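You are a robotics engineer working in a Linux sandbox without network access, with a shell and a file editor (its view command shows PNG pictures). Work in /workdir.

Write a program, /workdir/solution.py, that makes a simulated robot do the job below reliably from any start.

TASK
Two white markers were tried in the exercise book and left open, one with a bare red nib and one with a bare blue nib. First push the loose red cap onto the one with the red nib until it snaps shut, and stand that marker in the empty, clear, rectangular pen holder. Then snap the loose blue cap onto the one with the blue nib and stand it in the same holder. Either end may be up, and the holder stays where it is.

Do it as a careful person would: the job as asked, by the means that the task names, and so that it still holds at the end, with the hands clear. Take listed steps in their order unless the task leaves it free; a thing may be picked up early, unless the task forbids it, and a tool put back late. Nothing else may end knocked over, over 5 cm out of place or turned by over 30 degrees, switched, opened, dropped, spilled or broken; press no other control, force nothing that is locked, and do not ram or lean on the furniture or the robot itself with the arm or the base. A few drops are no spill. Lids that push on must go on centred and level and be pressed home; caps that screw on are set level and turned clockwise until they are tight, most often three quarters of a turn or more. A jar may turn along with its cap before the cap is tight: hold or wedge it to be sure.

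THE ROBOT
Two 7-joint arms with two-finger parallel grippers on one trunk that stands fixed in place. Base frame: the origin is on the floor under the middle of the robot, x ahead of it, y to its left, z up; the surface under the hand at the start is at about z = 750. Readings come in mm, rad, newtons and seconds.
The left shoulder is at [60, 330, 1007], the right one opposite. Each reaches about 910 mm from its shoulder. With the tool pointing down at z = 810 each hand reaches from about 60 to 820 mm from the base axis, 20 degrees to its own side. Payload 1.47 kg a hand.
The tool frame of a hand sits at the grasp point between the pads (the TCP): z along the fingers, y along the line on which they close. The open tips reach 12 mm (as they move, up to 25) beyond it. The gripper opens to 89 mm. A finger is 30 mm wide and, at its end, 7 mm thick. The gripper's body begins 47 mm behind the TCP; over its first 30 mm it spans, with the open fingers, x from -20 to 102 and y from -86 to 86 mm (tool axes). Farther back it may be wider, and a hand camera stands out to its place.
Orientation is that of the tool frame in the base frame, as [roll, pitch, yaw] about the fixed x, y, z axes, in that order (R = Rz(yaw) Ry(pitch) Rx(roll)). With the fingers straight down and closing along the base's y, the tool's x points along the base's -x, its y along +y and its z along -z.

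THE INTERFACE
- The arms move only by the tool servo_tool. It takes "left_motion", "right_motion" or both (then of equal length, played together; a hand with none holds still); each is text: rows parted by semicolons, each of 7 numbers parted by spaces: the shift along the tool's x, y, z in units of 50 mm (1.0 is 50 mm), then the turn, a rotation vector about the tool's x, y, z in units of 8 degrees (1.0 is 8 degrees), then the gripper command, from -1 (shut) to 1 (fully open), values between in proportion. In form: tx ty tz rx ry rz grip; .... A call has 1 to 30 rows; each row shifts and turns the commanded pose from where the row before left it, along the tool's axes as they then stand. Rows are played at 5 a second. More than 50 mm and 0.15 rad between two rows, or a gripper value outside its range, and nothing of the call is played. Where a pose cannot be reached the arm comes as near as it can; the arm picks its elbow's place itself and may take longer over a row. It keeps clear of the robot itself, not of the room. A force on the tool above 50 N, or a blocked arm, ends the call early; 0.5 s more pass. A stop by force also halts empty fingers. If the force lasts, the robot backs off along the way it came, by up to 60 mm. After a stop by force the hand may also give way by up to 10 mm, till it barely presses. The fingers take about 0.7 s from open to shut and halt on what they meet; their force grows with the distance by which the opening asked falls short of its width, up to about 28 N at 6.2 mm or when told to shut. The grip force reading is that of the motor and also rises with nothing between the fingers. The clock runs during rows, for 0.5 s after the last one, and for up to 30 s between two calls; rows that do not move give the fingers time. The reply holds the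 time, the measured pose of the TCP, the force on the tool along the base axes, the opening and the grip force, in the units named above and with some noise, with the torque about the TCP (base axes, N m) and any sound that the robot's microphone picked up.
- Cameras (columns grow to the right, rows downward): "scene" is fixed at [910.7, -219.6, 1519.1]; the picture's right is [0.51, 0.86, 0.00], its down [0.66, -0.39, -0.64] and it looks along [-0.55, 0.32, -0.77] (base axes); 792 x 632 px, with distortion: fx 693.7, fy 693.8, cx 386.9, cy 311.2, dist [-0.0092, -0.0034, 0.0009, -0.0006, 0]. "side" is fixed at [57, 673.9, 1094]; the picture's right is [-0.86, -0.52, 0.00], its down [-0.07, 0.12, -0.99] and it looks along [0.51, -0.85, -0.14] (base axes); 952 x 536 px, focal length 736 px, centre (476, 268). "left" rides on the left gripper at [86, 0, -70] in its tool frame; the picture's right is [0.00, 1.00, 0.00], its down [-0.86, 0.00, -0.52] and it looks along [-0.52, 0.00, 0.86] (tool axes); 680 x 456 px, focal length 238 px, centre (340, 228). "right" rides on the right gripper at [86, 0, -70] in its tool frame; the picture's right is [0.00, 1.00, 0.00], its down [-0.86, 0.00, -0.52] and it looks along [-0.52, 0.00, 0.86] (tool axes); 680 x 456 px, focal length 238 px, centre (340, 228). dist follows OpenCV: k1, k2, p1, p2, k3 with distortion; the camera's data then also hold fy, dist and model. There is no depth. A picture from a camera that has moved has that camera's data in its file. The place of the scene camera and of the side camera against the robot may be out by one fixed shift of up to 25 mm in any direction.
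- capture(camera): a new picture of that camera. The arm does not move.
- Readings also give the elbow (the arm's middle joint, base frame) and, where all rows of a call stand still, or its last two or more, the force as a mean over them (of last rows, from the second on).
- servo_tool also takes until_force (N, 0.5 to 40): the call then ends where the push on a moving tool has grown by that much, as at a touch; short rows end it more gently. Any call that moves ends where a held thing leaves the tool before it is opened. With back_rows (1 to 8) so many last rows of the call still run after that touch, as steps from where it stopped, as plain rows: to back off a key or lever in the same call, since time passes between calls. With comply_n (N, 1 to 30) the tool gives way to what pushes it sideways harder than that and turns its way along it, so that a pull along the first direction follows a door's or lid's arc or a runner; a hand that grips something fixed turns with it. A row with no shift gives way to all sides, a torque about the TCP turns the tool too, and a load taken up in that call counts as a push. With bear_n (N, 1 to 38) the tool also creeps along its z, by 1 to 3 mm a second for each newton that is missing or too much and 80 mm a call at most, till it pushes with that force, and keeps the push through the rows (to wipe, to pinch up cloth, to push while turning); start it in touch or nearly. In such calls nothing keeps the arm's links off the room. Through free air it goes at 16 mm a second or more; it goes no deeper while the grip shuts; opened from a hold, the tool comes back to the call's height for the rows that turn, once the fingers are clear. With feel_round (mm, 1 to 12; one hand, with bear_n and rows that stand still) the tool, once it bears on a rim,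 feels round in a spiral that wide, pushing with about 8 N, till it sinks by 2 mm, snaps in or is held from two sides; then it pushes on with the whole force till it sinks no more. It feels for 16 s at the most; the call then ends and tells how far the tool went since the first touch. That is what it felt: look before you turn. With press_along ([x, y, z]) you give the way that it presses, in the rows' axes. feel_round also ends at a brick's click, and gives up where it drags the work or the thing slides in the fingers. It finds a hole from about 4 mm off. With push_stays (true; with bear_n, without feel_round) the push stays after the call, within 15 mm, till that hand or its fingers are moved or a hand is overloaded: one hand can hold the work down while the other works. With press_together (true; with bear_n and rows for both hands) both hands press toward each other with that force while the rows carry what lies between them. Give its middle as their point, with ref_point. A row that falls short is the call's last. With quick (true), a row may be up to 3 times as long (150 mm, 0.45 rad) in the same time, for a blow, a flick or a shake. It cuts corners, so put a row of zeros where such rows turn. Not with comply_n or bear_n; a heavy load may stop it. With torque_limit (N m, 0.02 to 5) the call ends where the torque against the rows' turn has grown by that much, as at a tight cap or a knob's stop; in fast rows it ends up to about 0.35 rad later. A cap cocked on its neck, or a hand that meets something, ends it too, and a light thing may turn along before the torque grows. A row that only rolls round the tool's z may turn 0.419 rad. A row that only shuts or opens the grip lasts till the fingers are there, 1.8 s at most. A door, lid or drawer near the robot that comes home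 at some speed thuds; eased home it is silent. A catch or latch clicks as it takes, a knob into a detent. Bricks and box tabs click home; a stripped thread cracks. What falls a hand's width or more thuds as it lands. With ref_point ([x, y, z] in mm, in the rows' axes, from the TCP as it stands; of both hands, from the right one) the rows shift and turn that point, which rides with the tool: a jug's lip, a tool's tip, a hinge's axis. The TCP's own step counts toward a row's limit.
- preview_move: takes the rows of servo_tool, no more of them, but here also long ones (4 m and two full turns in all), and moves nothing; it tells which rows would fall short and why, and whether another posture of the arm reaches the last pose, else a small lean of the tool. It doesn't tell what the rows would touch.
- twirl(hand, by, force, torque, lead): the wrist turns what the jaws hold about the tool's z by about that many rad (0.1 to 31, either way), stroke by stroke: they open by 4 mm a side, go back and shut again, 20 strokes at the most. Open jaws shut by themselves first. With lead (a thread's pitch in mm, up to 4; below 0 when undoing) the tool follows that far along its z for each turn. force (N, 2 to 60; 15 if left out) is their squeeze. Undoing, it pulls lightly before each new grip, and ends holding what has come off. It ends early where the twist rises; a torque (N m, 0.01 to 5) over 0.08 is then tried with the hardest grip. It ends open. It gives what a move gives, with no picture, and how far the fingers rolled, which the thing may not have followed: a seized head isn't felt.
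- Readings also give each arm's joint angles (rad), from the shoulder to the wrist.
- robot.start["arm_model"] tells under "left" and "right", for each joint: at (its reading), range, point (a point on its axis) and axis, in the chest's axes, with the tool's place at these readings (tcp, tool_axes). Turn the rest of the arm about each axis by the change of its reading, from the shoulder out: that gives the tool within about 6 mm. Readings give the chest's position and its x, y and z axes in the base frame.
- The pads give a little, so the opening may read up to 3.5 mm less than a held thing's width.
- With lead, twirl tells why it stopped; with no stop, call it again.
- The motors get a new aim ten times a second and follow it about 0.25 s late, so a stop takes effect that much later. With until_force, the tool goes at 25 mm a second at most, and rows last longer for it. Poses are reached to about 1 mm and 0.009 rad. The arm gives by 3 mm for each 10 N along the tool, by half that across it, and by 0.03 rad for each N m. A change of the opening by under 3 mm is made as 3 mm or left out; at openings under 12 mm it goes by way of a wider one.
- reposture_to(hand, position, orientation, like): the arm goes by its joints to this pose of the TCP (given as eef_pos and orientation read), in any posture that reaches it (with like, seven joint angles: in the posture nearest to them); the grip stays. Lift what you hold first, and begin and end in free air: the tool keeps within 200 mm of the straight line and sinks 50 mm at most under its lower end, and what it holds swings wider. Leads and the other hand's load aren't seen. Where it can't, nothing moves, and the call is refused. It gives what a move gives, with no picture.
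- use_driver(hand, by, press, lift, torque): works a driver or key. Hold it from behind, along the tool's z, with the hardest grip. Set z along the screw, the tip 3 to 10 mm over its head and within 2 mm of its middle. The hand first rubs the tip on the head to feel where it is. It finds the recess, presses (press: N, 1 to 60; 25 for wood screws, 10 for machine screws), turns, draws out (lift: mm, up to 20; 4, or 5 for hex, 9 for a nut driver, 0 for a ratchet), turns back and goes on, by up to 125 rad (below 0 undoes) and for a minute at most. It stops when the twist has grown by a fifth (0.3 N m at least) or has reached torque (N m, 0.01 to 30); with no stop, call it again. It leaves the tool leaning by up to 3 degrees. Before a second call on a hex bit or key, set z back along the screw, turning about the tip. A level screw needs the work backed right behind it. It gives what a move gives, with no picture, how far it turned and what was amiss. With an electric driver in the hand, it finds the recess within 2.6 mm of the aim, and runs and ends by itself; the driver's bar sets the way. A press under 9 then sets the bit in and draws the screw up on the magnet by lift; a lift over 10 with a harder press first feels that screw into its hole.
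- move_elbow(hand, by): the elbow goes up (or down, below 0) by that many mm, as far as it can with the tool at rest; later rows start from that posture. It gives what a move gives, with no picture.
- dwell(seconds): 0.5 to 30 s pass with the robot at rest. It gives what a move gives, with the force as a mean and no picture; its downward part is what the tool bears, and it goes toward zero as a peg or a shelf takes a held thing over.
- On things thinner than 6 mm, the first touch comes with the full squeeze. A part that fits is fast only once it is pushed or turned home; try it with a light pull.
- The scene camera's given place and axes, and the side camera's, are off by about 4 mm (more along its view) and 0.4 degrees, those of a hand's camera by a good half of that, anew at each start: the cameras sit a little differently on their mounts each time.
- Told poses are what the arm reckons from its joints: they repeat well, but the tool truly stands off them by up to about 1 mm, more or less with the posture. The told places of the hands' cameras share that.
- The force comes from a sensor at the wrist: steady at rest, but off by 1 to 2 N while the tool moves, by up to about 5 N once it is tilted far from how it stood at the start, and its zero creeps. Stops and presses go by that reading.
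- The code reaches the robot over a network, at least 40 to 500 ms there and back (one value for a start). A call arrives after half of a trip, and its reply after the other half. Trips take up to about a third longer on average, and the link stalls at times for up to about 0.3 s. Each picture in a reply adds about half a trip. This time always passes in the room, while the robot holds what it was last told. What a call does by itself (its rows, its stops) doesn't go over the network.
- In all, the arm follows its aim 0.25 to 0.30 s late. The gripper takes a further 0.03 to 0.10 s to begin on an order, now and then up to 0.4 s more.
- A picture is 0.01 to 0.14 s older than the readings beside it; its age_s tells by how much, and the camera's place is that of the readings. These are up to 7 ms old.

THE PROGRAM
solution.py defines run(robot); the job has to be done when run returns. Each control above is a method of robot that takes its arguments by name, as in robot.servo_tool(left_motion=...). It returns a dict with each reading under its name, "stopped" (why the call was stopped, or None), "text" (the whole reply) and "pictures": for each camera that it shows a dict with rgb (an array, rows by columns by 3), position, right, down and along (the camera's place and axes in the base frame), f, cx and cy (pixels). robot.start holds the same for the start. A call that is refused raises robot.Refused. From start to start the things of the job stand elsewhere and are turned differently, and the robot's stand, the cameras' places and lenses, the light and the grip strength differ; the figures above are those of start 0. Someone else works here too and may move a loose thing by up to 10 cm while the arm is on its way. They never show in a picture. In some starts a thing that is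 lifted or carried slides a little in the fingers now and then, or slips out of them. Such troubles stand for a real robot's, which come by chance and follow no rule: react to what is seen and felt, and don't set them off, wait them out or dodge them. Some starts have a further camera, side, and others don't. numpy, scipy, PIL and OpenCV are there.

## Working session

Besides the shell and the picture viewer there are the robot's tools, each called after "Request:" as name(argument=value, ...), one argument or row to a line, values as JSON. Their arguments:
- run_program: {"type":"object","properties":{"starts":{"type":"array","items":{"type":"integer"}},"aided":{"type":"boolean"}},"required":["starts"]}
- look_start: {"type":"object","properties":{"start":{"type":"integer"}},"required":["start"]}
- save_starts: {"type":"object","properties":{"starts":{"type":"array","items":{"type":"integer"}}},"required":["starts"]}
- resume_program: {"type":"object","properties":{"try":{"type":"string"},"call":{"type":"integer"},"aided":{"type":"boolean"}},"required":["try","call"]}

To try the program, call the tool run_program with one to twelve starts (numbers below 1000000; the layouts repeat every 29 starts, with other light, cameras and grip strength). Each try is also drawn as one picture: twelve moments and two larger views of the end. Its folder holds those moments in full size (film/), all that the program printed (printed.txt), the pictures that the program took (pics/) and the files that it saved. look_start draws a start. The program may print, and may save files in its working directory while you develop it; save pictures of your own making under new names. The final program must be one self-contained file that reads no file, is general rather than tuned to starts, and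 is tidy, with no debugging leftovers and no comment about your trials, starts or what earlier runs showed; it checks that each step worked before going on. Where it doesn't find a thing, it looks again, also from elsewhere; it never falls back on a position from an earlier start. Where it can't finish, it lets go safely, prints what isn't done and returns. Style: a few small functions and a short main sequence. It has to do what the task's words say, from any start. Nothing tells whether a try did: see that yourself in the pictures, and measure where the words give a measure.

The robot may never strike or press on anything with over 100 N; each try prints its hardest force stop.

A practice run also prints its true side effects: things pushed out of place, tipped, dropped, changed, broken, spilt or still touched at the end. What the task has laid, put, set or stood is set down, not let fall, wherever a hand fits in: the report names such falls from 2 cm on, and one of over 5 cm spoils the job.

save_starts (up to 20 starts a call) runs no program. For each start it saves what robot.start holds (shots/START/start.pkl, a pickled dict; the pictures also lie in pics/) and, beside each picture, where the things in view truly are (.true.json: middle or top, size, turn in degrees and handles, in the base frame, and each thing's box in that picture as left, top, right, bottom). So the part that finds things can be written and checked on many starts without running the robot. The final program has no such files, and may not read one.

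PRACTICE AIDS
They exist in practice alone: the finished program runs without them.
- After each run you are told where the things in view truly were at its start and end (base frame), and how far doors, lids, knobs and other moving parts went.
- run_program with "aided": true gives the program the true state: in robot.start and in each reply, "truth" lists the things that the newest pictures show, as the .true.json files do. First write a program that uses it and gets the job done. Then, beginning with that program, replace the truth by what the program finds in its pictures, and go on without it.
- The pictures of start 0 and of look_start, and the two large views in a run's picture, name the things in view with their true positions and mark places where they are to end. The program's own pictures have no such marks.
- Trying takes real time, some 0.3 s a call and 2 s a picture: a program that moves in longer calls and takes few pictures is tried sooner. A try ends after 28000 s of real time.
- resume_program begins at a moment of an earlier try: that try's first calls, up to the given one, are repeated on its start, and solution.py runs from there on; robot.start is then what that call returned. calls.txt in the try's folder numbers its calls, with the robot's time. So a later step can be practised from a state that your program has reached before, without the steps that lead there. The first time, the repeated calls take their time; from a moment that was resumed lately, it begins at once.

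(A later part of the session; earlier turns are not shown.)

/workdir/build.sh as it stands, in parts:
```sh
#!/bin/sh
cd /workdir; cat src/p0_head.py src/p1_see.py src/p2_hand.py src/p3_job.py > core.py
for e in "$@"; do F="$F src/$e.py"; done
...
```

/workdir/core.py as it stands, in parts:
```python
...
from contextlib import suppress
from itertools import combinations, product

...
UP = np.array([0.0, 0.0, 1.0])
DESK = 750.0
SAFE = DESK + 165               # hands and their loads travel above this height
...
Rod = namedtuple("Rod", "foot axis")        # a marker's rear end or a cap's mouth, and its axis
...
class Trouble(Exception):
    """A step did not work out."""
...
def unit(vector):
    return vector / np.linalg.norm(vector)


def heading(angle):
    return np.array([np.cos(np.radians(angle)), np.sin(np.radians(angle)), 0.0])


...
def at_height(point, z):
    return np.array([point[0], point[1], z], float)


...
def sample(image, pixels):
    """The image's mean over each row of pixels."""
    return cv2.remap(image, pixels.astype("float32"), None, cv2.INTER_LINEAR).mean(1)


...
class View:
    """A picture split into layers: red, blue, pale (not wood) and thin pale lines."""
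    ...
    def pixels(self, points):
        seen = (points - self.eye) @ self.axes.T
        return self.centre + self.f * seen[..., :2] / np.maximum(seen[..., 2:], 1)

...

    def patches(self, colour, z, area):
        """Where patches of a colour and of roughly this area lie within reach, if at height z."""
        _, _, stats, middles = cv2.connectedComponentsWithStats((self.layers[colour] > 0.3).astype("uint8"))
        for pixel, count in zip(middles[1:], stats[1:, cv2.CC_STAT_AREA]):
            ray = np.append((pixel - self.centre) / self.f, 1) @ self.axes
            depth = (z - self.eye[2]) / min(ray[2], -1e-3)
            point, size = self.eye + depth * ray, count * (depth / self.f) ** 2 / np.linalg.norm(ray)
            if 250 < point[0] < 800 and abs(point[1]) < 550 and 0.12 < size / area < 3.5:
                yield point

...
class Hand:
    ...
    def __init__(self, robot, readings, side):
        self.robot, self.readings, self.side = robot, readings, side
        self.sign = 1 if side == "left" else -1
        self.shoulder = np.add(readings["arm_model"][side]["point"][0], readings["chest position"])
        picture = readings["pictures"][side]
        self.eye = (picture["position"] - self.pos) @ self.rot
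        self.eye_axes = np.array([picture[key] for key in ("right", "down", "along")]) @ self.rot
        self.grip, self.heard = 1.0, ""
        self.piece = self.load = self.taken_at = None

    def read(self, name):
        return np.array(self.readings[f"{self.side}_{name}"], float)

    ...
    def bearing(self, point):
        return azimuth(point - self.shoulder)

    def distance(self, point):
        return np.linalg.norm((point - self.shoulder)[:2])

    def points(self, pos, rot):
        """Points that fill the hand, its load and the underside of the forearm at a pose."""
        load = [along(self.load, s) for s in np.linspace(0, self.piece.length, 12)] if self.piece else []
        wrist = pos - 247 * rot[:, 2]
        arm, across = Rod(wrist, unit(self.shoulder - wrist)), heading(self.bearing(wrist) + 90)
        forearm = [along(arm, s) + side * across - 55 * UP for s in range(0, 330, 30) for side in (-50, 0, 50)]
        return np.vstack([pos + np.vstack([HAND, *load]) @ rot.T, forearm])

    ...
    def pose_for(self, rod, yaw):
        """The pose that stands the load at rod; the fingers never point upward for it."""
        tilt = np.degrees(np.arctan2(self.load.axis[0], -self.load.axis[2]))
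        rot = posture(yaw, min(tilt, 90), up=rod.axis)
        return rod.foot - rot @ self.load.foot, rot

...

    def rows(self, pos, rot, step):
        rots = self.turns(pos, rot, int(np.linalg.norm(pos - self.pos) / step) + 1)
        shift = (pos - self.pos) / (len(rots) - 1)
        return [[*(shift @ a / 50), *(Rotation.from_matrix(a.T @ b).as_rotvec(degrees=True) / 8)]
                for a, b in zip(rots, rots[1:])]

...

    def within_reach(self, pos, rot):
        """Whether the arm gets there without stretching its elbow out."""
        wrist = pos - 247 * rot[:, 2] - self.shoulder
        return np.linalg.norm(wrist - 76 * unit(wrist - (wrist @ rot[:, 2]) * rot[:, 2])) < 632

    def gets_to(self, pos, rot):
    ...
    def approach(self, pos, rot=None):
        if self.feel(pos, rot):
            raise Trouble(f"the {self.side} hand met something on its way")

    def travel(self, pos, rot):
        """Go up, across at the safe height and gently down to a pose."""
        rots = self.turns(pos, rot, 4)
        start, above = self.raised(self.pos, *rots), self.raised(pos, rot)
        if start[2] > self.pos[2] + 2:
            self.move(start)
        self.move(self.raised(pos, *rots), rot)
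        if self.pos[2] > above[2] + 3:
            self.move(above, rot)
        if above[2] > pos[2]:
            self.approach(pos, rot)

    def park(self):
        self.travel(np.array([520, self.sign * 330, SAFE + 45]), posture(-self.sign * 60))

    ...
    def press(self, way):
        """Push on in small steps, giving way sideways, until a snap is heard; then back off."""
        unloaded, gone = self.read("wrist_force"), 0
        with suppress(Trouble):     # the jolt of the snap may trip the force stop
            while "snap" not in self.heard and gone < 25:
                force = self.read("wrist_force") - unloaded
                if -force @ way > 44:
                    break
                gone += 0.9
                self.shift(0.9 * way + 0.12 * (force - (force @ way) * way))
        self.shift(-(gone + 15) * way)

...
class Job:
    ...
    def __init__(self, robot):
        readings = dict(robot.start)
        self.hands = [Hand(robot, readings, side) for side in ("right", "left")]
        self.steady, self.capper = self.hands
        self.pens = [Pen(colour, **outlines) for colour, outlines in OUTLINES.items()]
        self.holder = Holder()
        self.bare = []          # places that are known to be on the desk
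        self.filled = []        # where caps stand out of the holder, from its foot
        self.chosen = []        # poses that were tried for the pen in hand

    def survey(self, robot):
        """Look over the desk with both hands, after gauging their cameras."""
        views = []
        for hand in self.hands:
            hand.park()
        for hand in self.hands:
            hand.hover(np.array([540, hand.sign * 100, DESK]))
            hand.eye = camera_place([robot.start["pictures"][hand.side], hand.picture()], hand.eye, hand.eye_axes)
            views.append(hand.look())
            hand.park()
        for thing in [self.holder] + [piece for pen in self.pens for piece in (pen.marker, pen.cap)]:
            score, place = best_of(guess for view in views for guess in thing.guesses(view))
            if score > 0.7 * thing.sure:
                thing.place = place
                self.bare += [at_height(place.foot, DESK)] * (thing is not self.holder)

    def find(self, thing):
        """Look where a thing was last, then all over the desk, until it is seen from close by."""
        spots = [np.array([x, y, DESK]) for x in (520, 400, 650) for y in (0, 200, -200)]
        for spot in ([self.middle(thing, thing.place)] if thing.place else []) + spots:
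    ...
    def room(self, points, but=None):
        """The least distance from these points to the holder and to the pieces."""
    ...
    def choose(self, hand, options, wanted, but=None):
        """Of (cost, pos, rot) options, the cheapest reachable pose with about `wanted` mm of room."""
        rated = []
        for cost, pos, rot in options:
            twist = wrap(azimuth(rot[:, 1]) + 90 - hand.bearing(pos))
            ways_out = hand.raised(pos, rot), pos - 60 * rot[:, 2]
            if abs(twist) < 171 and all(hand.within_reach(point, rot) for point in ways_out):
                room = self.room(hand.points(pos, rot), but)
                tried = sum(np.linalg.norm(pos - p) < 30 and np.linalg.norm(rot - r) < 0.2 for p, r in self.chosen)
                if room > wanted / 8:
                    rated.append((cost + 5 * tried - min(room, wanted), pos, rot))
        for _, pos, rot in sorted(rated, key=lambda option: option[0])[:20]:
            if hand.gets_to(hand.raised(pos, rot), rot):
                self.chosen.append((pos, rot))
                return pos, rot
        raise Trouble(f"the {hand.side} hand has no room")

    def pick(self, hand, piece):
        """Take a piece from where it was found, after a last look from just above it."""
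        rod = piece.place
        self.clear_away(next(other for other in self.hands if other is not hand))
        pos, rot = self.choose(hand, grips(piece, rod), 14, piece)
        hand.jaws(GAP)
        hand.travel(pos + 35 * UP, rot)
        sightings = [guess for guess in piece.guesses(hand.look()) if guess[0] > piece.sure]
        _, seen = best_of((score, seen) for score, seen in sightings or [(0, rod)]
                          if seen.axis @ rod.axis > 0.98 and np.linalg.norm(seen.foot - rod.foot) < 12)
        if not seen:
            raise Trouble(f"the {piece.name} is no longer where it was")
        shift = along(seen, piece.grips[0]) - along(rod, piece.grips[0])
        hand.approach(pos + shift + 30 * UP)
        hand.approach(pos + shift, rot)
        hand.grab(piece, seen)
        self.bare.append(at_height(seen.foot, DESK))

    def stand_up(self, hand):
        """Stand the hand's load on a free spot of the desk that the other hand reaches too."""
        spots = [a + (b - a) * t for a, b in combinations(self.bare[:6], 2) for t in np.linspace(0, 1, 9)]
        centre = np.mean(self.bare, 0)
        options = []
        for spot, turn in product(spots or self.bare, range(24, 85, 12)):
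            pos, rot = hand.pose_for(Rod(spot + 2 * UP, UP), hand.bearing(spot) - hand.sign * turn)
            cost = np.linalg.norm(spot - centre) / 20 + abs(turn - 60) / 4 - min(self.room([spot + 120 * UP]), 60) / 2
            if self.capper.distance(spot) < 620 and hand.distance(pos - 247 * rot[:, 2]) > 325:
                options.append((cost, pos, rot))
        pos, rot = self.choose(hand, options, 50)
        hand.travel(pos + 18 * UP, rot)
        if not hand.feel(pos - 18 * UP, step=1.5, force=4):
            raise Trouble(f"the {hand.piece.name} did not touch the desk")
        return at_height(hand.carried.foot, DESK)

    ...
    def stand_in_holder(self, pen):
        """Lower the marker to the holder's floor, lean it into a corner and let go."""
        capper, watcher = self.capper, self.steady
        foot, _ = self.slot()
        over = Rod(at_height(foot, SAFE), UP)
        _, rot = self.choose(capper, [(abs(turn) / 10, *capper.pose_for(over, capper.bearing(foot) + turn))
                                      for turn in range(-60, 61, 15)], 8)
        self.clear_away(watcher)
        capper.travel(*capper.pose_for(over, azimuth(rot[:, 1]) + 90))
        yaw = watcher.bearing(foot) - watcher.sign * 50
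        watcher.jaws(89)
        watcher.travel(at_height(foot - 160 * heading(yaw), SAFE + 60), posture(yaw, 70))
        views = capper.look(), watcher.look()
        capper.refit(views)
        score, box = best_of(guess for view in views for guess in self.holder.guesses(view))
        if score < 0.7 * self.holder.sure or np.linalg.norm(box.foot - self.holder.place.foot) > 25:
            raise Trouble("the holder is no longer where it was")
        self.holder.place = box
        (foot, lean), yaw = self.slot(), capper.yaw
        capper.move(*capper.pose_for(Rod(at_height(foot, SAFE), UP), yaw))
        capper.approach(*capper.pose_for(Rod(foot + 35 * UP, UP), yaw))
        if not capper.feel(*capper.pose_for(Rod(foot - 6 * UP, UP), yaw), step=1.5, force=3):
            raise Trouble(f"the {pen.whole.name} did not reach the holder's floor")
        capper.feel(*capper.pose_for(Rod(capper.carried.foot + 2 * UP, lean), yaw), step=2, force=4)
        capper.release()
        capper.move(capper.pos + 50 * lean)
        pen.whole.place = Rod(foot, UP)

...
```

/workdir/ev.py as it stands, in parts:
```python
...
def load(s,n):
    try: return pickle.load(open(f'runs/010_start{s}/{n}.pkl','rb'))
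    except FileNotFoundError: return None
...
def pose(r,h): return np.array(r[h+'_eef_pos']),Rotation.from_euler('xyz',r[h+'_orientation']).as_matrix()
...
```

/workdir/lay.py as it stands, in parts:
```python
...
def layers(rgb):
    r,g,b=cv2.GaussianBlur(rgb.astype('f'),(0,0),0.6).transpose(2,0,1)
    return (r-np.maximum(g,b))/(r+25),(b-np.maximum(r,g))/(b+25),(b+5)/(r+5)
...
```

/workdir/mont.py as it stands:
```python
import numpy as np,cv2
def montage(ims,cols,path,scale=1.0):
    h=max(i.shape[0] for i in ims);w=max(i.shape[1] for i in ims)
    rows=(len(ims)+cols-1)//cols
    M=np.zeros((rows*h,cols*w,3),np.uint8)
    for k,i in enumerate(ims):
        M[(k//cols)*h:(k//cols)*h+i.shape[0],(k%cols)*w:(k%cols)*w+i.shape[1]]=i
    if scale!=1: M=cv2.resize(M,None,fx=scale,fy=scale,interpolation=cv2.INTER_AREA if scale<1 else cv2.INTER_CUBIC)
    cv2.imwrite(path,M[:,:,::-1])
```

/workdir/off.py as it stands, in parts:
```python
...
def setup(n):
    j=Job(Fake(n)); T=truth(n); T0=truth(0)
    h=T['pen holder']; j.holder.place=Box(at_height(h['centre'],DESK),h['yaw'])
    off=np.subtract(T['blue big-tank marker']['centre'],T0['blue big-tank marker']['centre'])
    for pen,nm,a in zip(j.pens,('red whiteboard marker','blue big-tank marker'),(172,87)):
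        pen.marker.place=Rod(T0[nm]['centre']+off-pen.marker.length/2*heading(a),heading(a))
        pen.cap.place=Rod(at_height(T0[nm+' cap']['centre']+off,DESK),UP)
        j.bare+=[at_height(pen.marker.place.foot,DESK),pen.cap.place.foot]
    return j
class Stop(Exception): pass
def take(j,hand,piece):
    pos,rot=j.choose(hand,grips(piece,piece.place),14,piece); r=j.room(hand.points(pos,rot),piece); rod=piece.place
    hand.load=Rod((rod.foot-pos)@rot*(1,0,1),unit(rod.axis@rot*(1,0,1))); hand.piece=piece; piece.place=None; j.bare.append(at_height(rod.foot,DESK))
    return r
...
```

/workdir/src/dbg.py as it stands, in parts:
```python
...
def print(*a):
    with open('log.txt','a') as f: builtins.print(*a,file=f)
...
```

```bash
cd /workdir && cat runs/018_start11/log.txt; ls runs/016_start16/film; sed -n '135,150p' runs/016_start16/calls.txt | cut -c1-200
```

```text
400 -60 48 900 [ 2.044 -0.59  -2.009  2.58   1.424  1.061 -2.827] [ 184.9 -470.  1238. ]
400 -60 48 860 [ 2.15  -0.735 -2.147  2.539  1.384  0.995 -2.918] [ 215.8 -488.  1205. ]
400 -60 48 830 [ 2.204 -0.843 -2.225  2.498  1.34   0.953 -2.971] [ 235.9 -499.2 1178.2]
400 -60 60 900 [ 0.792  0.531 -0.815  2.391  1.611  1.962 -2.789] [ 212.9 -228.9 1241.1]
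400 -60 60 860 [ 0.754  0.665 -0.761  2.356  1.656  2.002 -2.861] [ 238.  -211.9 1214. ]
400 -60 60 830 [ 0.724  0.773 -0.721  2.313  1.689  2.033 -2.911] [ 256.9 -202.1 1188.9]
420 -120 48 900 [ 1.709 -0.749 -1.873  2.641  1.307  0.908 -2.794] [ 138.8 -531.9 1211. ]
420 -120 48 860 [ 1.834 -0.853 -2.033  2.594  1.262  0.864 -2.883] [ 166.9 -545.9 1182. ]
420 -120 48 830 [ 1.908 -0.935 -2.138  2.548  1.223  0.845 -2.937] [ 185.  -554.  1157.9]
420 -120 60 900 [ 0.749  0.562 -0.941  2.436  1.609  2.03  -2.81 ] [ 223.  -236.8 1237.9]
420 -120 60 860 [ 0.665  0.698 -0.843  2.389  1.642  2.07  -2.894] [ 253.1 -228.  1209.1]
420 -120 60 830 [ 0.632  0.803 -0.792  2.353  1.676  2.1   -2.951] [ 273.  -221.  1184.2]
440 -40 48 900 [ 0.929  0.483 -0.862  2.482  1.897  1.833 -2.726] [ 192.  -221.1 1250. ]
440 -40 48 860 [ 0.867  0.649 -0.785  2.438  1.958  1.925 -2.801] [ 221.9 -195.9 1217.7]
440 -40 48 830 [ 0.82   0.744 -0.728  2.403  1.983  1.963 -2.847] [ 241.1 -187.9 1196.1]
480 0 36 900 [ 1.007  0.45  -0.763  2.485  2.21   1.644 -2.709] [ 177.  -212.8 1254.1]
480 0 36 860 [ 0.941  0.597 -0.691  2.45   2.26   1.742 -2.756] [ 204.  -190.  1226.9]
480 0 36 830 [ 0.92   0.702 -0.656  2.417  2.302  1.794 -2.779] [ 218.9 -173.9 1204. ]
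430 80 36 900 [ 1.206  0.482 -0.773  2.435  2.244  1.621 -2.676] [ 154.9 -185.  1248.9]
430 80 36 860 [ 1.155  0.635 -0.716  2.4    2.306  1.733 -2.712] [ 175.1 -156.  1219.1]
430 80 36 830 [ 1.108  0.733 -0.658  2.363  2.34   1.784 -2.744] [ 190.1 -141.  1197. ]
480 117 36 900 [ 0.99   0.543 -0.531  2.222  2.262  1.501 -2.635] [ 187.  -186.1 1235. ]
480 117 36 860 [ 0.967  0.665 -0.51   2.19   2.306  1.574 -2.679] [ 204.  -165.9 1209.1]
480 117 36 830 [ 0.939  0.752 -0.476  2.157  2.332  1.613 -2.714] [ 218.1 -155.1 1189. ]
480 117 24 900 [ 1.232  0.504 -0.658  2.346  2.562  1.417 -2.683] [ 149.  -173.  1243.9]
480 117 24 860 [ 1.206  0.637 -0.621  2.32   2.632  1.508 -2.7  ] [ 163.1 -146.  1217. ]
480 117 24 830 [ 1.166  0.733 -0.579  2.286  2.655  1.571 -2.714] [ 176.  -131.1 1195. ]
480 60 30 900 [ 1.326  0.557 -0.901  2.443  2.457  1.607 -2.608] [ 144.1 -162.9 1239.1]
480 60 30 860 [ 1.246  0.689 -0.801  2.41   2.525  1.696 -2.639] [ 163.9 -139.  1210. ]
480 60 30 830 [ 1.208  0.787 -0.75   2.381  2.573  1.758 -2.653] [ 177.  -123.1 1187. ]
530 7 24 900 [ 1.293  0.541 -0.915  2.48   2.609  1.534 -2.623] [ 149.  -170.  1241.9]
530 7 24 860 [ 1.22   0.686 -0.826  2.45   2.686  1.642 -2.628] [ 170.  -142.9 1210.9]
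530 7 24 830 [ 1.164  0.78  -0.75   2.417  2.735  1.7   -2.646] [ 185.1 -129.9 1188. ]
530 7 36 900 [ 1.061  0.578 -0.824  2.36   2.321  1.653 -2.601] [ 185.8 -182.9 1233. ]
530 7 36 860 [ 0.991  0.703 -0.744  2.323  2.377  1.726 -2.642] [ 208.9 -166.  1206. ]
530 7 36 830 [ 0.958  0.803 -0.705  2.286  2.41   1.785 -2.663] [ 225.1 -153.9 1182.1]
00_0s.png
01_28s.png
02_55s.png
03_76s.png
04_99s.png
05_133s.png
06_166s.png
07_211s.png
08_266s.png
09_311s.png
10_387s.png
11_471s.png
135 257.1 s servo_tool
136 258.4 s servo_tool
137 264.1 s servo_tool
138 264.4 s capture
139 265.9 s servo_tool
140 268.2 s servo_tool
141 269.5 s servo_tool
142 271.6 s servo_tool
143 274.2 s servo_tool
144 275.0 s preview_move
145 276.3 s servo_tool
146 280.0 s servo_tool
147 285.7 s servo_tool
148 287.4 s servo_tool
149 291.1 s servo_tool
150 292.4 s servo_tool
```

```bash
cd /workdir && ls runs/016_start6/film && python - <<'E'
import cv2,glob
from mont import montage
fs=sorted(glob.glob('runs/016_start6/film/*'))[3:7]+sorted(glob.glob('runs/016_start16/film/*'))[8:10]
print(fs); montage([cv2.imread(f)[:,:,::-1] for f in fs],3,'v/a.png',0.6)
E
```

```text
00_0s.png
01_22s.png
02_43s.png
03_67s.png
04_87s.png
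05_105s.png
06_130s.png
07_157s.png
08_187s.png
09_237s.png
10_279s.png
11_325s.png
['runs/016_start6/film/03_67s.png', 'runs/016_start6/film/04_87s.png', 'runs/016_start6/film/05_105s.png', 'runs/016_start6/film/06_130s.png', 'runs/016_start16/film/08_266s.png', 'runs/016_start16/film/09_311s.png']
```

View /workdir/v/a.png

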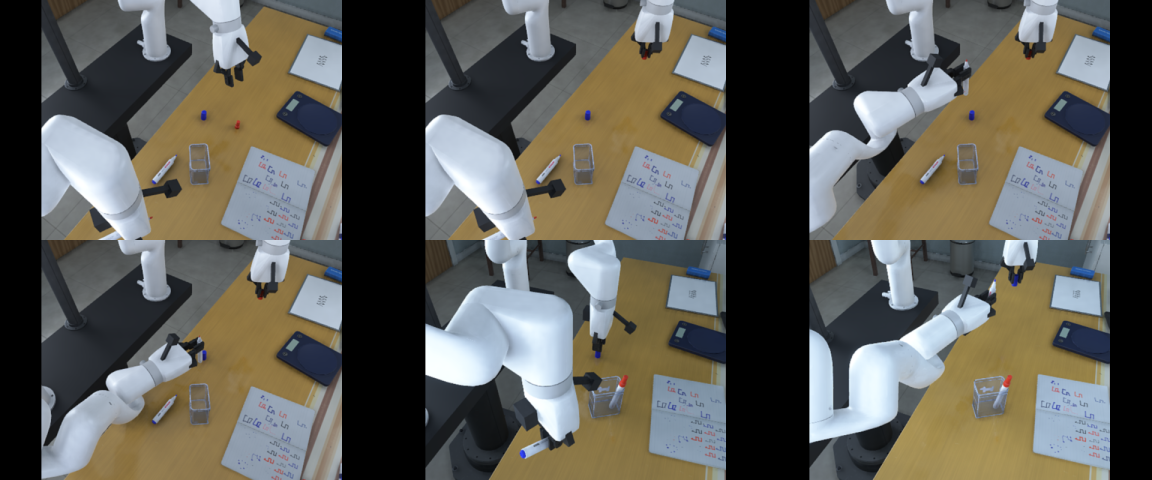

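```bash
cd /workdir && cp -r src src_v2 && python - <<'E'
p=open('src/p1_see.py').read()
p=p.replace('''    def patches(self, colour, z, area):''','''    def bare(self, spots):
        """Which of these spots have nothing but the desk's wood around them."""
        around = [radius * heading(angle) for radius in (12, 28) for angle in range(0, 360, 30)]
        wood = np.float32(self.lit & (self.layers["pale"] < 0.5))
        return sample(wood, self.pixels(spots[:, None] + around)) > 0.95

    def patches(self, colour, z, area):''')
open('src/p1_see.py','w').write(p)

p=open('src/p2_hand.py').read()
p=p.replace("- 55 * UP for s in range(0, 330, 30)","- 40 * UP for s in range(0, 200, 30)")
p=p.replace('''    def within_reach(self, pos, rot):
        """Whether the arm gets there without stretching its elbow out."""
        wrist = pos - 247 * rot[:, 2] - self.shoulder
        return np.linalg.norm(wrist - 76 * unit(wrist - (wrist @ rot[:, 2]) * rot[:, 2])) < 632
''','''    def spare_reach(self, pos, rot):
        """How much farther the arm could stretch at a pose."""
        wrist = pos - 247 * rot[:, 2] - self.shoulder
        return 646 - np.linalg.norm(wrist - 76 * unit(wrist - (wrist @ rot[:, 2]) * rot[:, 2]))
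''')
p=p.replace('''    def rows(self, pos, rot, step):
''','''    def rows(self, pos, rot, step):
        if self.spare_reach(pos, rot) < 0:
            raise Trouble(f"the {self.side} hand does not reach that far")
''')
p=p.replace('''        if above[2] > pos[2]:
            self.approach(pos, rot)
''','''        if above[2] > pos[2]:
            if self.read("elbow")[2] < self.shoulder[2]:
                raise Trouble(f"the {self.side} elbow hangs too low to go down to the desk")
            self.approach(pos, rot)
''')
p=p.replace("np.array([520, self.sign * 330, SAFE + 45])","np.array([self.park_x, self.sign * 330, SAFE + 45])")
p=p.replace('''self.grip, self.heard = 1.0, ""''','''self.grip, self.heard, self.park_x = 1.0, "", 520''')
p=p.replace("gone < 25","gone < 35")
open('src/p2_hand.py','w').write(p)

p=open('src/p3_job.py').read()
p=p.replace('''all(hand.within_reach(point, rot) for point in ways_out)''','''min(hand.spare_reach(point, rot) for point in ways_out) > 14''')
p=p.replace("cost + 5 * tried","cost + 12 * tried")
p=p.replace('''        self.bare = []          # places that are known to be on the desk''','''        self.bare = []          # free spots of the desk''')
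p=p.replace('''                thing.place = place
                self.bare += [at_height(place.foot, DESK)] * (thing is not self.holder)
''','''                thing.place = place
        grid = np.mgrid[320:700:20, -300:301:20, DESK:DESK + 1].reshape(3, -1).T
        self.bare = grid[views[0].bare(grid) | views[1].bare(grid)]
        for hand in self.hands:
            hand.park_x = min(self.bare[:, 0], default=400) + 140
''')
p=p.replace('''        self.bare.append(at_height(seen.foot, DESK))
''','')
old=p[p.index("        spots = [a + (b - a) * t"):p.index("        pos, rot = self.choose(hand, options, 50)")]
p=p.replace(old,'''        options = []
        for spot, turn in product(self.bare, range(36, 85, 12)):
            pos, rot = hand.pose_for(Rod(spot + 2 * UP, UP), hand.bearing(spot) - hand.sign * turn)
            cost = np.hypot(spot[0] - hand.park_x, spot[1]) / 20 + (turn - 64) ** 2 / 40
            if self.capper.distance(spot) < 610 and hand.distance(pos - 247 * rot[:, 2]) > 345:
                options.append((cost - min(self.room([spot + 120 * UP]), 60) / 2, pos, rot))
''')
p=p.replace("Rod(foot - 6 * UP, UP)","Rod(foot - 12 * UP, UP)")
p=p.replace("combinations, ","")
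open('src/p3_job.py','w').write(p)
p=open('src/p0_head.py').read(); open('src/p0_head.py','w').write(p.replace("combinations, ",""))
p=open('off.py').read()
p=p.replace("        j.bare+=[at_height(pen.marker.place.foot,DESK),pen.cap.place.foot]\n","""    grid=np.mgrid[320:700:20,-300:301:20,DESK:DESK+1].reshape(3,-1).T; e=380+off[0]
    j.bare=grid[(grid[:,0]>e+24)&((grid[:,0]<e+270)|(grid[:,1]<-200+off[1]))]
    for h in j.hands: h.park_x=j.bare[:,0].min()+140
""").replace("; j.bare.append(at_height(rod.foot,DESK))","")
open('off.py','w').write(p)
E
./build.sh dbg; time python off.py; cat > bs.py <<'E'
import glob,pickle,sys
from core import *
from mont import montage
ims=[]
grid=np.mgrid[320:700:20,-300:301:20,DESK:DESK+1].reshape(3,-1).T
for d in sys.argv[1:]:
    D=[pickle.load(open(f,'rb')) for f in sorted(glob.glob(d+'/v*survey.pkl'))]; V=[View(x['pic'],x['eye'],x['axes']) for x in D]
    ok=V[0].bare(grid)|V[1].bare(grid); im=D[0]['pic']['rgb'].copy()
    for p in V[0].pixels(grid[ok]): cv2.circle(im,tuple(int(v) for v in p),2,(0,255,0),-1)
    ims.append(im); print(d,ok.sum(),grid[ok][:,0].min())
montage(ims[:6],3,'v/a.png',0.7)
E
python bs.py runs/013_start{2,17,19} runs/016_start{16,24,18} runs/014_start{3,9,20,23,6}
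```

```text
793 core.py
0 [581.  85.]  46  19 | [560.   0.] turn  60 room  48 capper  44   ||   37  23 | [540. -20.] turn  60 room  69 capper  37
1 [568. 103.]  46  17 | [520.   0.] turn  60 room  57 capper  54   ||   80  28 | [500.   0.] turn  60 room  60 capper  49
2 [503. -11.]  46  40 | [640. 160.] turn  60 room  52 capper 139   ||   13  17 | [ 440. -120.] turn  60 room  59 capper  26
3 [657.  85.]  46   6 | [ 460. -120.] turn  60 room  52 capper 123   ||   89  28 | [560.   0.] turn  60 room  58 capper  52
4 [548.  -2.]  46  22 | [ 420. -160.] turn  60 room  46 capper 118   ||   21  24 | [ 480. -100.] turn  60 room  58 capper  37
5 [611.  17.]  46  15 | [ 420. -160.] turn  60 room  46 capper 118   ||   79  29 | [500. -40.] turn  60 room  50 capper  46
6 [525. -70.]  12  96 | [ 360. -140.] turn  72 room  54 capper 122   ||   16 103 | [ 400. -100.] turn  60 room  56 capper  61
7 [511.   5.]  46  88 | [ 460. -120.] turn  60 room  52 capper  75   ||   16  16 | [640. 160.] turn  60 room  57 capper 108
8 [499.  57.]  46  80 | [540. -40.] turn  72 room  47 capper  42   ||   12  23 | [480. -60.] turn  60 room  54 capper  20
9 [624.  35.]  46  14 | [ 460. -120.] turn  60 room  52 capper 123   ||   42  27 | [520. -40.] turn  60 room  57 capper  54
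10 [496.  15.]  46  57 | [640. 160.] turn  60 room  62 capper 128   ||   19  15 | [ 460. -120.] turn  60 room  63 capper  63
11 [499. 278.]  46  17 | [520.   0.] turn  60 room  57 capper 129   ||  124  16 | [500.   0.] turn  60 room 227 capper 182
12 [616.  78.]  46  15 | [ 460. -120.] turn  60 room  52 capper 123   ||   56  21 | [540. -20.] turn  60 room  59 capper  51
13 [458.  61.]  46  96 | [600.  60.] turn  72 room  57 capper  80   ||   50  16 | [580.  20.] turn  60 room  56 capper  64
14 [472. -34.]  46  96 | [620. 100.] turn  60 room  51 capper 108   ||   15  22 | [620. 100.] turn  60 room  59 capper  96
15 [430.  86.]  46  96 | [560.   0.] turn  72 room  62 capper  97   ||   13  15 | [560.   0.] turn  60 room  85 capper  94
16 [564. -83.]  14  96 | [ 420. -160.] turn  60 room  52 capper  97   ||    4 123 | [ 420. -120.] turn  60 room  61 capper  71
17 [352.  -3.]  46  96 | [520.   0.] turn  60 room  55 capper 117   ||   26  32 | [500.   0.] turn  60 room  55 capper  77
18 [672. 238.]  46  20 | [600.  60.] turn  72 room  57 capper 109   ||  124  68 | [580.  20.] turn  60 room 177 capper 138
19 [682. -80.]  27  96 | [ 460. -120.] turn  60 room  52 capper 123   ||   39 145 | [500.   0.] turn  60 room  58 capper 108
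20 [510. 220.]  46  19 | [560.   0.] turn  72 room  60 capper 132   ||  124  20 | [560.   0.] turn  60 room 180 capper 145
21 [558. -26.]  46  58 | [ 360. -140.] turn  72 room  49 capper 122   ||   41  88 | [420. -60.] turn  60 room  57 capper  66
22 [407.  37.]  46  96 | [560.   0.] turn  72 room  62 capper  99   ||   19  42 | [560.   0.] turn  60 room  79 capper  81
23 [672.  41.]  46  42 | [460. -80.] turn  60 room  53 capper 123   ||   68  69 | [560.   0.] turn  60 room  56 capper  49
24 [638.   1.]  46  34 | [ 420. -140.] turn  60 room  53 capper 117   ||   75  67 | [520. -40.] turn  60 room  49 capper  58
25 [452.   4.]  46  95 | [600.  60.] turn  72 room  51 capper  97   ||   16  16 | [600. 100.] turn  60 room  50 capper  80
26 [463.  28.]  46  96 | [600.  60.] turn  72 room  53 capper  96   ||   52  24 | [580.  20.] turn  72 room  50 capper  64
27 [372.  20.]  46  96 | [520.   0.] turn  60 room  55 capper  85   ||   17  17 | [500.   0.] turn  60 room  52 capper  62
28 [422.  11.]  46  96 | [560.   0.] turn  72 room  60 capper  78   ||   17  15 | [560.   0.] turn  60 room  51 capper  66
runs/013_start2 313 400.0
runs/013_start17 318 360.0
runs/013_start19 261 460.0
runs/016_start16 276 400.0
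runs/016_start24 301 400.0
runs/016_start18 282 460.0
runs/014_start3 252 460.0
runs/014_start9 241 460.0
runs/014_start20 286 400.0
runs/014_start23 260 460.0
runs/014_start6 296 360.0
real	0m50.264s
user	0m50.092s
sys	0m0.093s
```

View /workdir/v/a.png

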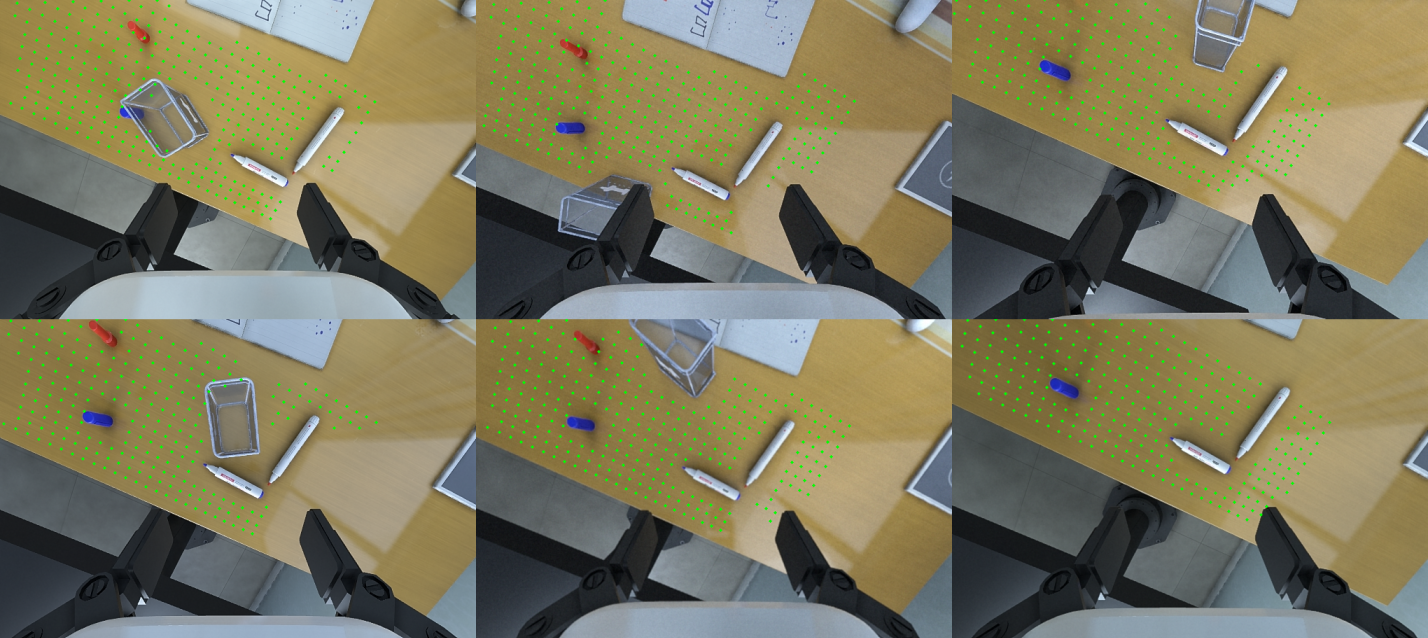

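```bash
cd /workdir && ls && cat build.sh && wc -l src/* && cat src/p0_head.py src/p1_see.py
```

```text
aided.py
aidlib.py
bs.py
build.sh
cal.py
core.py
ev.py
exp.py
explib.py
grid.py
k2.py
kin.py
lay.py
loghdr.py
m1.py
mont.py
off.py
pics
prof.py
rf.py
rf2.py
runs
shots
solution.py
src
src_v2
start0
t1.py
t2.py
t3.py
truthlib.py
v
#!/bin/sh
cd /workdir; cat src/p0_head.py src/p1_see.py src/p2_hand.py src/p3_job.py > core.py
for e in "$@"; do F="$F src/$e.py"; done
cat core.py $F > solution.py; python -c "import ast;ast.parse(open('solution.py').read())" && wc -l core.py
   71 src/dbg.py
   57 src/old_p0.py
  170 src/old_p1.py
   83 src/p0_head.py
  183 src/p1_see.py
  209 src/p2_hand.py
  318 src/p3_job.py
   17 src/x_reach.py
 1108 total
"""Snap the loose caps onto two markers and stand the markers in the pen holder.

One hand stands a marker nib up on the desk.  The other sets the cap on it,
presses it home and carries the marker by its cap into the holder.
Lengths are in mm, angles in degrees and places in the robot's base frame.
"""
from collections import namedtuple
from contextlib import suppress
from itertools import product

import cv2
import numpy as np
from scipy.spatial.transform import Rotation

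UP = np.array([0.0, 0.0, 1.0])
DESK = 750.0
SAFE = DESK + 165               # hands and their loads travel above this height
GAP = 32.0                      # opening of the jaws around a marker or cap
HOLDER_HALF = np.array([42.0, 27.5])
HOLDER_RIM = DESK + 102

# Outlines as (distance from the marker's rear end or the cap's mouth, radius).
OUTLINES = {
    "red": dict(barrel=((0, 6), (7, 8), (117, 8)), nose=((119, 5.5), (122, 5.5), (134, 2.3)),
                nib=((134, 2), (138, 2), (141, 1)), cap=((0, 8), (12, 8), (14, 5.8), (36, 5.6))),
    "blue": dict(barrel=((0, 7), (5, 9), (94, 9)), nose=((96, 6.2), (100, 6.2), (113, 2.5)),
                 nib=((113, 2.2), (117, 2), (120, 1)), cap=((0, 9.2), (37, 8.6), (39, 7))),
}

Rod = namedtuple("Rod", "foot axis")        # a marker's rear end or a cap's mouth, and its axis
Box = namedtuple("Box", "foot yaw")         # the middle of the holder's bottom, and its long side


class Trouble(Exception):
    """A step did not work out."""


# ---------------------------------------------------------------- geometry

def unit(vector):
    return vector / np.linalg.norm(vector)


def heading(angle):
    return np.array([np.cos(np.radians(angle)), np.sin(np.radians(angle)), 0.0])


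def azimuth(vector):
    return np.degrees(np.arctan2(vector[1], vector[0]))


def wrap(angle):
    return (angle + 180) % 360 - 180


def at_height(point, z):
    return np.array([point[0], point[1], z], float)


def along(rod, distance):
    return rod.foot + distance * rod.axis


def posture(yaw, tilt=0, roll=0, up=UP):
    """Fingers pointing against `up` with the camera toward yaw, then tipped forward and sideways."""
    lean = Rotation.align_vectors([up], [UP])[0]
    return (lean * Rotation.from_euler("ZXY", [yaw, 180 + roll, tilt], degrees=True)).as_matrix()


def hand_shape():
    """Points that fill a hand with its jaws at GAP: fingers, links, body, wrist and camera."""
    w = GAP / 2
    boxes = [(-15, 15, w, w + 7, 15, 25), (-15, 15, w, w + 14, -15, 15), (-15, 15, w, w + 32, -32, -15),
             (-12, 12, w, w + 53, -62, -34), (-22, 22, 0, 52, -70, -47), (-38, 38, 0, 52, -160, -70),
             (-50, 50, 0, 50, -290, -160), (-58, -35, 0, 21, -124, -84), (68, 104, 0, 15, -98, -65)]
    half = [point for box in boxes for point in product(
        *(np.linspace(low, high, int((high - low) / 14) + 2) for low, high in zip(box[::2], box[1::2])))]
    return np.vstack([half, np.multiply(half, (1, -1, 1))])


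HAND = hand_shape()


# ---------------------------------------------------------------- seeing

def ramp(values, low, high):
    return np.clip((values - low) / (high - low), 0, 1)


def sample(image, pixels):
    """The image's mean over each row of pixels."""
    return cv2.remap(image, pixels.astype("float32"), None, cv2.INTER_LINEAR).mean(1)


def climb(score, start, steps):
    """Hill-climb with ever finer steps; gives the best score and its parameters."""
    place = np.array(start, float)
    best = score(place)
    for scale in (1, 0.5, 0.25, 0.125):
        for _ in range(15):
            trials = [place + sign * scale * step for step in np.diag(steps) for sign in (1, -1)]
            scores = [score(trial) for trial in trials]
            if max(scores) <= best:
                break
            best, place = max(scores), trials[np.argmax(scores)]
    return best, place


def best_of(guesses):
    return max(guesses, key=lambda guess: guess[0], default=(0.0, None))


class View:
    """A picture split into layers: red, blue, pale (not wood) and thin pale lines."""

    def __init__(self, picture, eye, axes):
        self.eye, self.axes = eye, axes
        self.f, self.centre = picture["f"], np.array([picture["cx"], picture["cy"]])
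        r, g, b = cv2.GaussianBlur(picture["rgb"].astype("float32"), (0, 0), 0.6).transpose(2, 0, 1)
        red = ramp((r - np.maximum(g, b)) / (r + 25), 0.22, 0.52)
        blue = ramp((b - np.maximum(r, g)) / (b + 25), 0.2, 0.5)
        lines = cv2.morphologyEx(ramp((b + 5) / (r + 5), 0.4, 1.2), cv2.MORPH_TOPHAT, np.ones((9, 9)))
        self.layers = {"red": red, "blue": blue, "pale": ramp((b + 5) / (g + 5), 0.6, 1.0),
                       "lines": ramp(lines, 0.03, 0.3)}
        self.lit = (np.maximum(r, b) > 70) | (red + blue > 0.2)
        self.shown = np.ones(r.shape, "uint8")

    def pixels(self, points):
        seen = (points - self.eye) @ self.axes.T
        return self.centre + self.f * seen[..., :2] / np.maximum(seen[..., 2:], 1)

    def hide(self, corners):
        """Disregard what lies behind a convex body."""
        cv2.fillConvexPoly(self.shown, cv2.convexHull(self.pixels(corners).astype("int32")), 0)

    def bare(self, spots):
        """Which of these spots have nothing but the desk's wood around them."""
        around = [radius * heading(angle) for radius in (12, 28) for angle in range(0, 360, 30)]
        wood = np.float32(self.lit & (self.layers["pale"] < 0.5))
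        return sample(wood, self.pixels(spots[:, None] + around)) > 0.95

    def patches(self, colour, z, area):
        """Where patches of a colour and of roughly this area lie within reach, if at height z."""
        _, _, stats, middles = cv2.connectedComponentsWithStats((self.layers[colour] > 0.3).astype("uint8"))
        for pixel, count in zip(middles[1:], stats[1:, cv2.CC_STAT_AREA]):
            ray = np.append((pixel - self.centre) / self.f, 1) @ self.axes
            depth = (z - self.eye[2]) / min(ray[2], -1e-3)
            point, size = self.eye + depth * ray, count * (depth / self.f) ** 2 / np.linalg.norm(ray)
            if 250 < point[0] < 800 and abs(point[1]) < 550 and 0.12 < size / area < 3.5:
                yield point

    def contrast(self, layer, outline, rod):
        """How much more of a layer lies inside a round thing's outline than just around it."""
        across = unit(np.cross(rod.axis, [0.6, 0.4, 1.0]))
        turns = np.linspace(0, 2 * np.pi, 16, endpoint=False)[:, None]
        circle = np.cos(turns) * across + np.sin(turns) * np.cross(rod.axis, across)
        rings = self.pixels(np.array([along(rod, s) + radius * circle for s, radius in outline]))
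        low = np.maximum(rings.min((0, 1)).astype(int) - 4, 0)
        high = np.minimum(rings.max((0, 1)).astype(int) + 6, self.lit.shape[::-1])
        if min(high - low) < 9 or np.abs(rings).max() > 3000:
            return 0.0
        fine = np.zeros((high - low)[::-1] * 3, "uint8")
        corners = np.round((rings - low) * 3 + 1).astype("int32")
        for pair in zip(corners, corners[1:]):
            cv2.fillConvexPoly(fine, cv2.convexHull(np.vstack(pair)), 255)
        inside = cv2.resize(fine, high - low, interpolation=cv2.INTER_AREA) / np.float32(255)
        around = cv2.dilate(inside, np.ones((7, 7))) - inside
        window = np.s_[low[1]:high[1], low[0]:high[0]]
        values, shown = self.layers[layer][window], self.shown[window]
        lit = self.lit[window] * shown
        within = (values * lit * inside).sum() / max((lit * inside).sum(), 0.4 * (shown * inside).sum(), 1)
        without = (values * lit * around).sum() / max((lit * around).sum(), 1)
        return (within - without) / (1 - 0.6 * without)


def camera_place(pictures, told, axes):
    """Where a hand's camera really sits (tool frame), going by the tips of its wide open fingers."""
    edges = [((x, 44.4, 12), (0, -0.6, 0)) for x in range(-12, 13, 4)]
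    edges += [((15, y, 12), (0.4, 0, 0.4)) for y in range(46, 51)]
    points, outward = np.vstack([edges, np.multiply(edges, (1, -1, 1))]).transpose(1, 0, 2)
    bright = sum(np.log(picture["rgb"][..., 0].astype("float32") + 20) for picture in pictures)
    shifts = np.mgrid[-7:7:0.5, -7:7:0.5, -11:11:0.6].reshape(3, -1).T @ axes
    view = View(pictures[0], told, axes)
    step = (sample(bright, view.pixels(points + outward - shifts[:, None]))
            - sample(bright, view.pixels(points - outward - shifts[:, None])))
    return told + shifts[step > step.max() - 0.02 * np.ptp(step)].mean(0)


class Piece:
    """A marker or cap.  Its parts are (weight, layer, outline), the coloured one last."""

    def __init__(self, name, parts, sure, grips):
        self.name, self.parts, self.sure, self.grips = name, parts, sure, grips
        _, self.colour, outline = parts[-1]
        self.radius = max(radius for _, radius in parts[0][2])
        self.length = outline[-1][0]
        self.mark = (outline[0][0] + self.length) / 2
        self.area = (self.length - outline[0][0]) * 2 * outline[0][1]
        self.is_cap = len(parts) == 1
        self.place = None

    def match(self, view, rod):
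        """How well all the parts show at this place, from 0 to 1."""
        return np.prod([max(view.contrast(layer, outline, rod), 0.01) ** weight
                        for weight, layer, outline in self.parts])

    def fit(self, view, rod_at, starts, steps):
        def score(numbers):
            return self.match(view, rod_at(numbers))
        best, numbers = climb(score, max(starts, key=score), steps)
        return best, rod_at(numbers)

    def guesses(self, view):
        """Scored places where the piece may be lying on the desk or, if a cap, standing."""
        def lying(p):
            return Rod(at_height(p, DESK + self.radius) - self.mark * heading(p[2]), heading(p[2]))

        for x, y, _ in view.patches(self.colour, DESK + self.radius, self.area):
            for half in (0, 180):
                yield self.fit(view, lying, [(x, y, half + a) for a in range(0, 180, 6)], (2, 2, 2))
        if self.is_cap:
            for x, y, _ in view.patches(self.colour, DESK + self.mark, self.area):
                yield self.fit(view, lambda p: Rod(at_height(p, DESK), UP), [(x, y)], (2, 2))


class Pen:
    """The marker and the cap of one colour, apart and together."""

    def __init__(self, colour, barrel, nose, nib, cap):
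        self.seat = barrel[-1][0]
        body, grips = (0.5, "pale", barrel), [nib[-1][0] - s for s in (48, 42, 54)]
        self.marker = Piece(f"{colour} marker", (body, (0.3, "pale", nose), (0.2, colour, nib)), 0.33, grips)
        self.cap = Piece(f"{colour} cap", ((1, colour, cap),), 0.6, [22])
        seated = [(self.seat + s, radius) for s, radius in cap]
        self.whole = Piece(f"capped {colour} marker", (body, (0.5, colour, seated)), 0.5, grips)
        self.snapped = False


class Holder:
    """The clear pen holder, which shows only by its edges."""

    name, sure, place = "pen holder", 0.5, None

    @staticmethod
    def match(view, lines, feet, yaw):
        corners = [heading(yaw) * a * (HOLDER_HALF[0] - 1.5) + heading(yaw + 90) * b * (HOLDER_HALF[1] - 1.5)
                   for a, b in ((1, 1), (1, -1), (-1, -1), (-1, 1))]
        low, high = 2 * UP, (HOLDER_RIM - DESK - 1) * UP
        edges = [(a + z, b + z) for a, b in zip(corners, np.roll(corners, 1, 0)) for z in (low, high, high)]
        edges += [(a + low, a + high) for a in corners]
        points = np.vstack([np.linspace(a, b, 7)[1:-1] for a, b in edges])
        return sample(lines, view.pixels(feet[:, None] + points))

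    def guesses(self, view):
        """Scored places where the holder may be standing."""
        lines = view.layers["lines"]
        soft = cv2.GaussianBlur(lines, (0, 0), 2) - cv2.GaussianBlur(lines, (0, 0), 8)
        sharp = soft + lines
        grid = np.mgrid[250:800:5, -400:500:5, DESK:DESK + 1].reshape(3, -1).T
        for yaw in range(0, 180, 10):
            x, y, _ = grid[self.match(view, soft, grid, yaw).argmax()]
            best, p = climb(lambda p: self.match(view, sharp, at_height(p, DESK)[None], p[2])[0],
                            (x, y, yaw), (3, 3, 4))
            yield best, Box(at_height(p, DESK), p[2])
```

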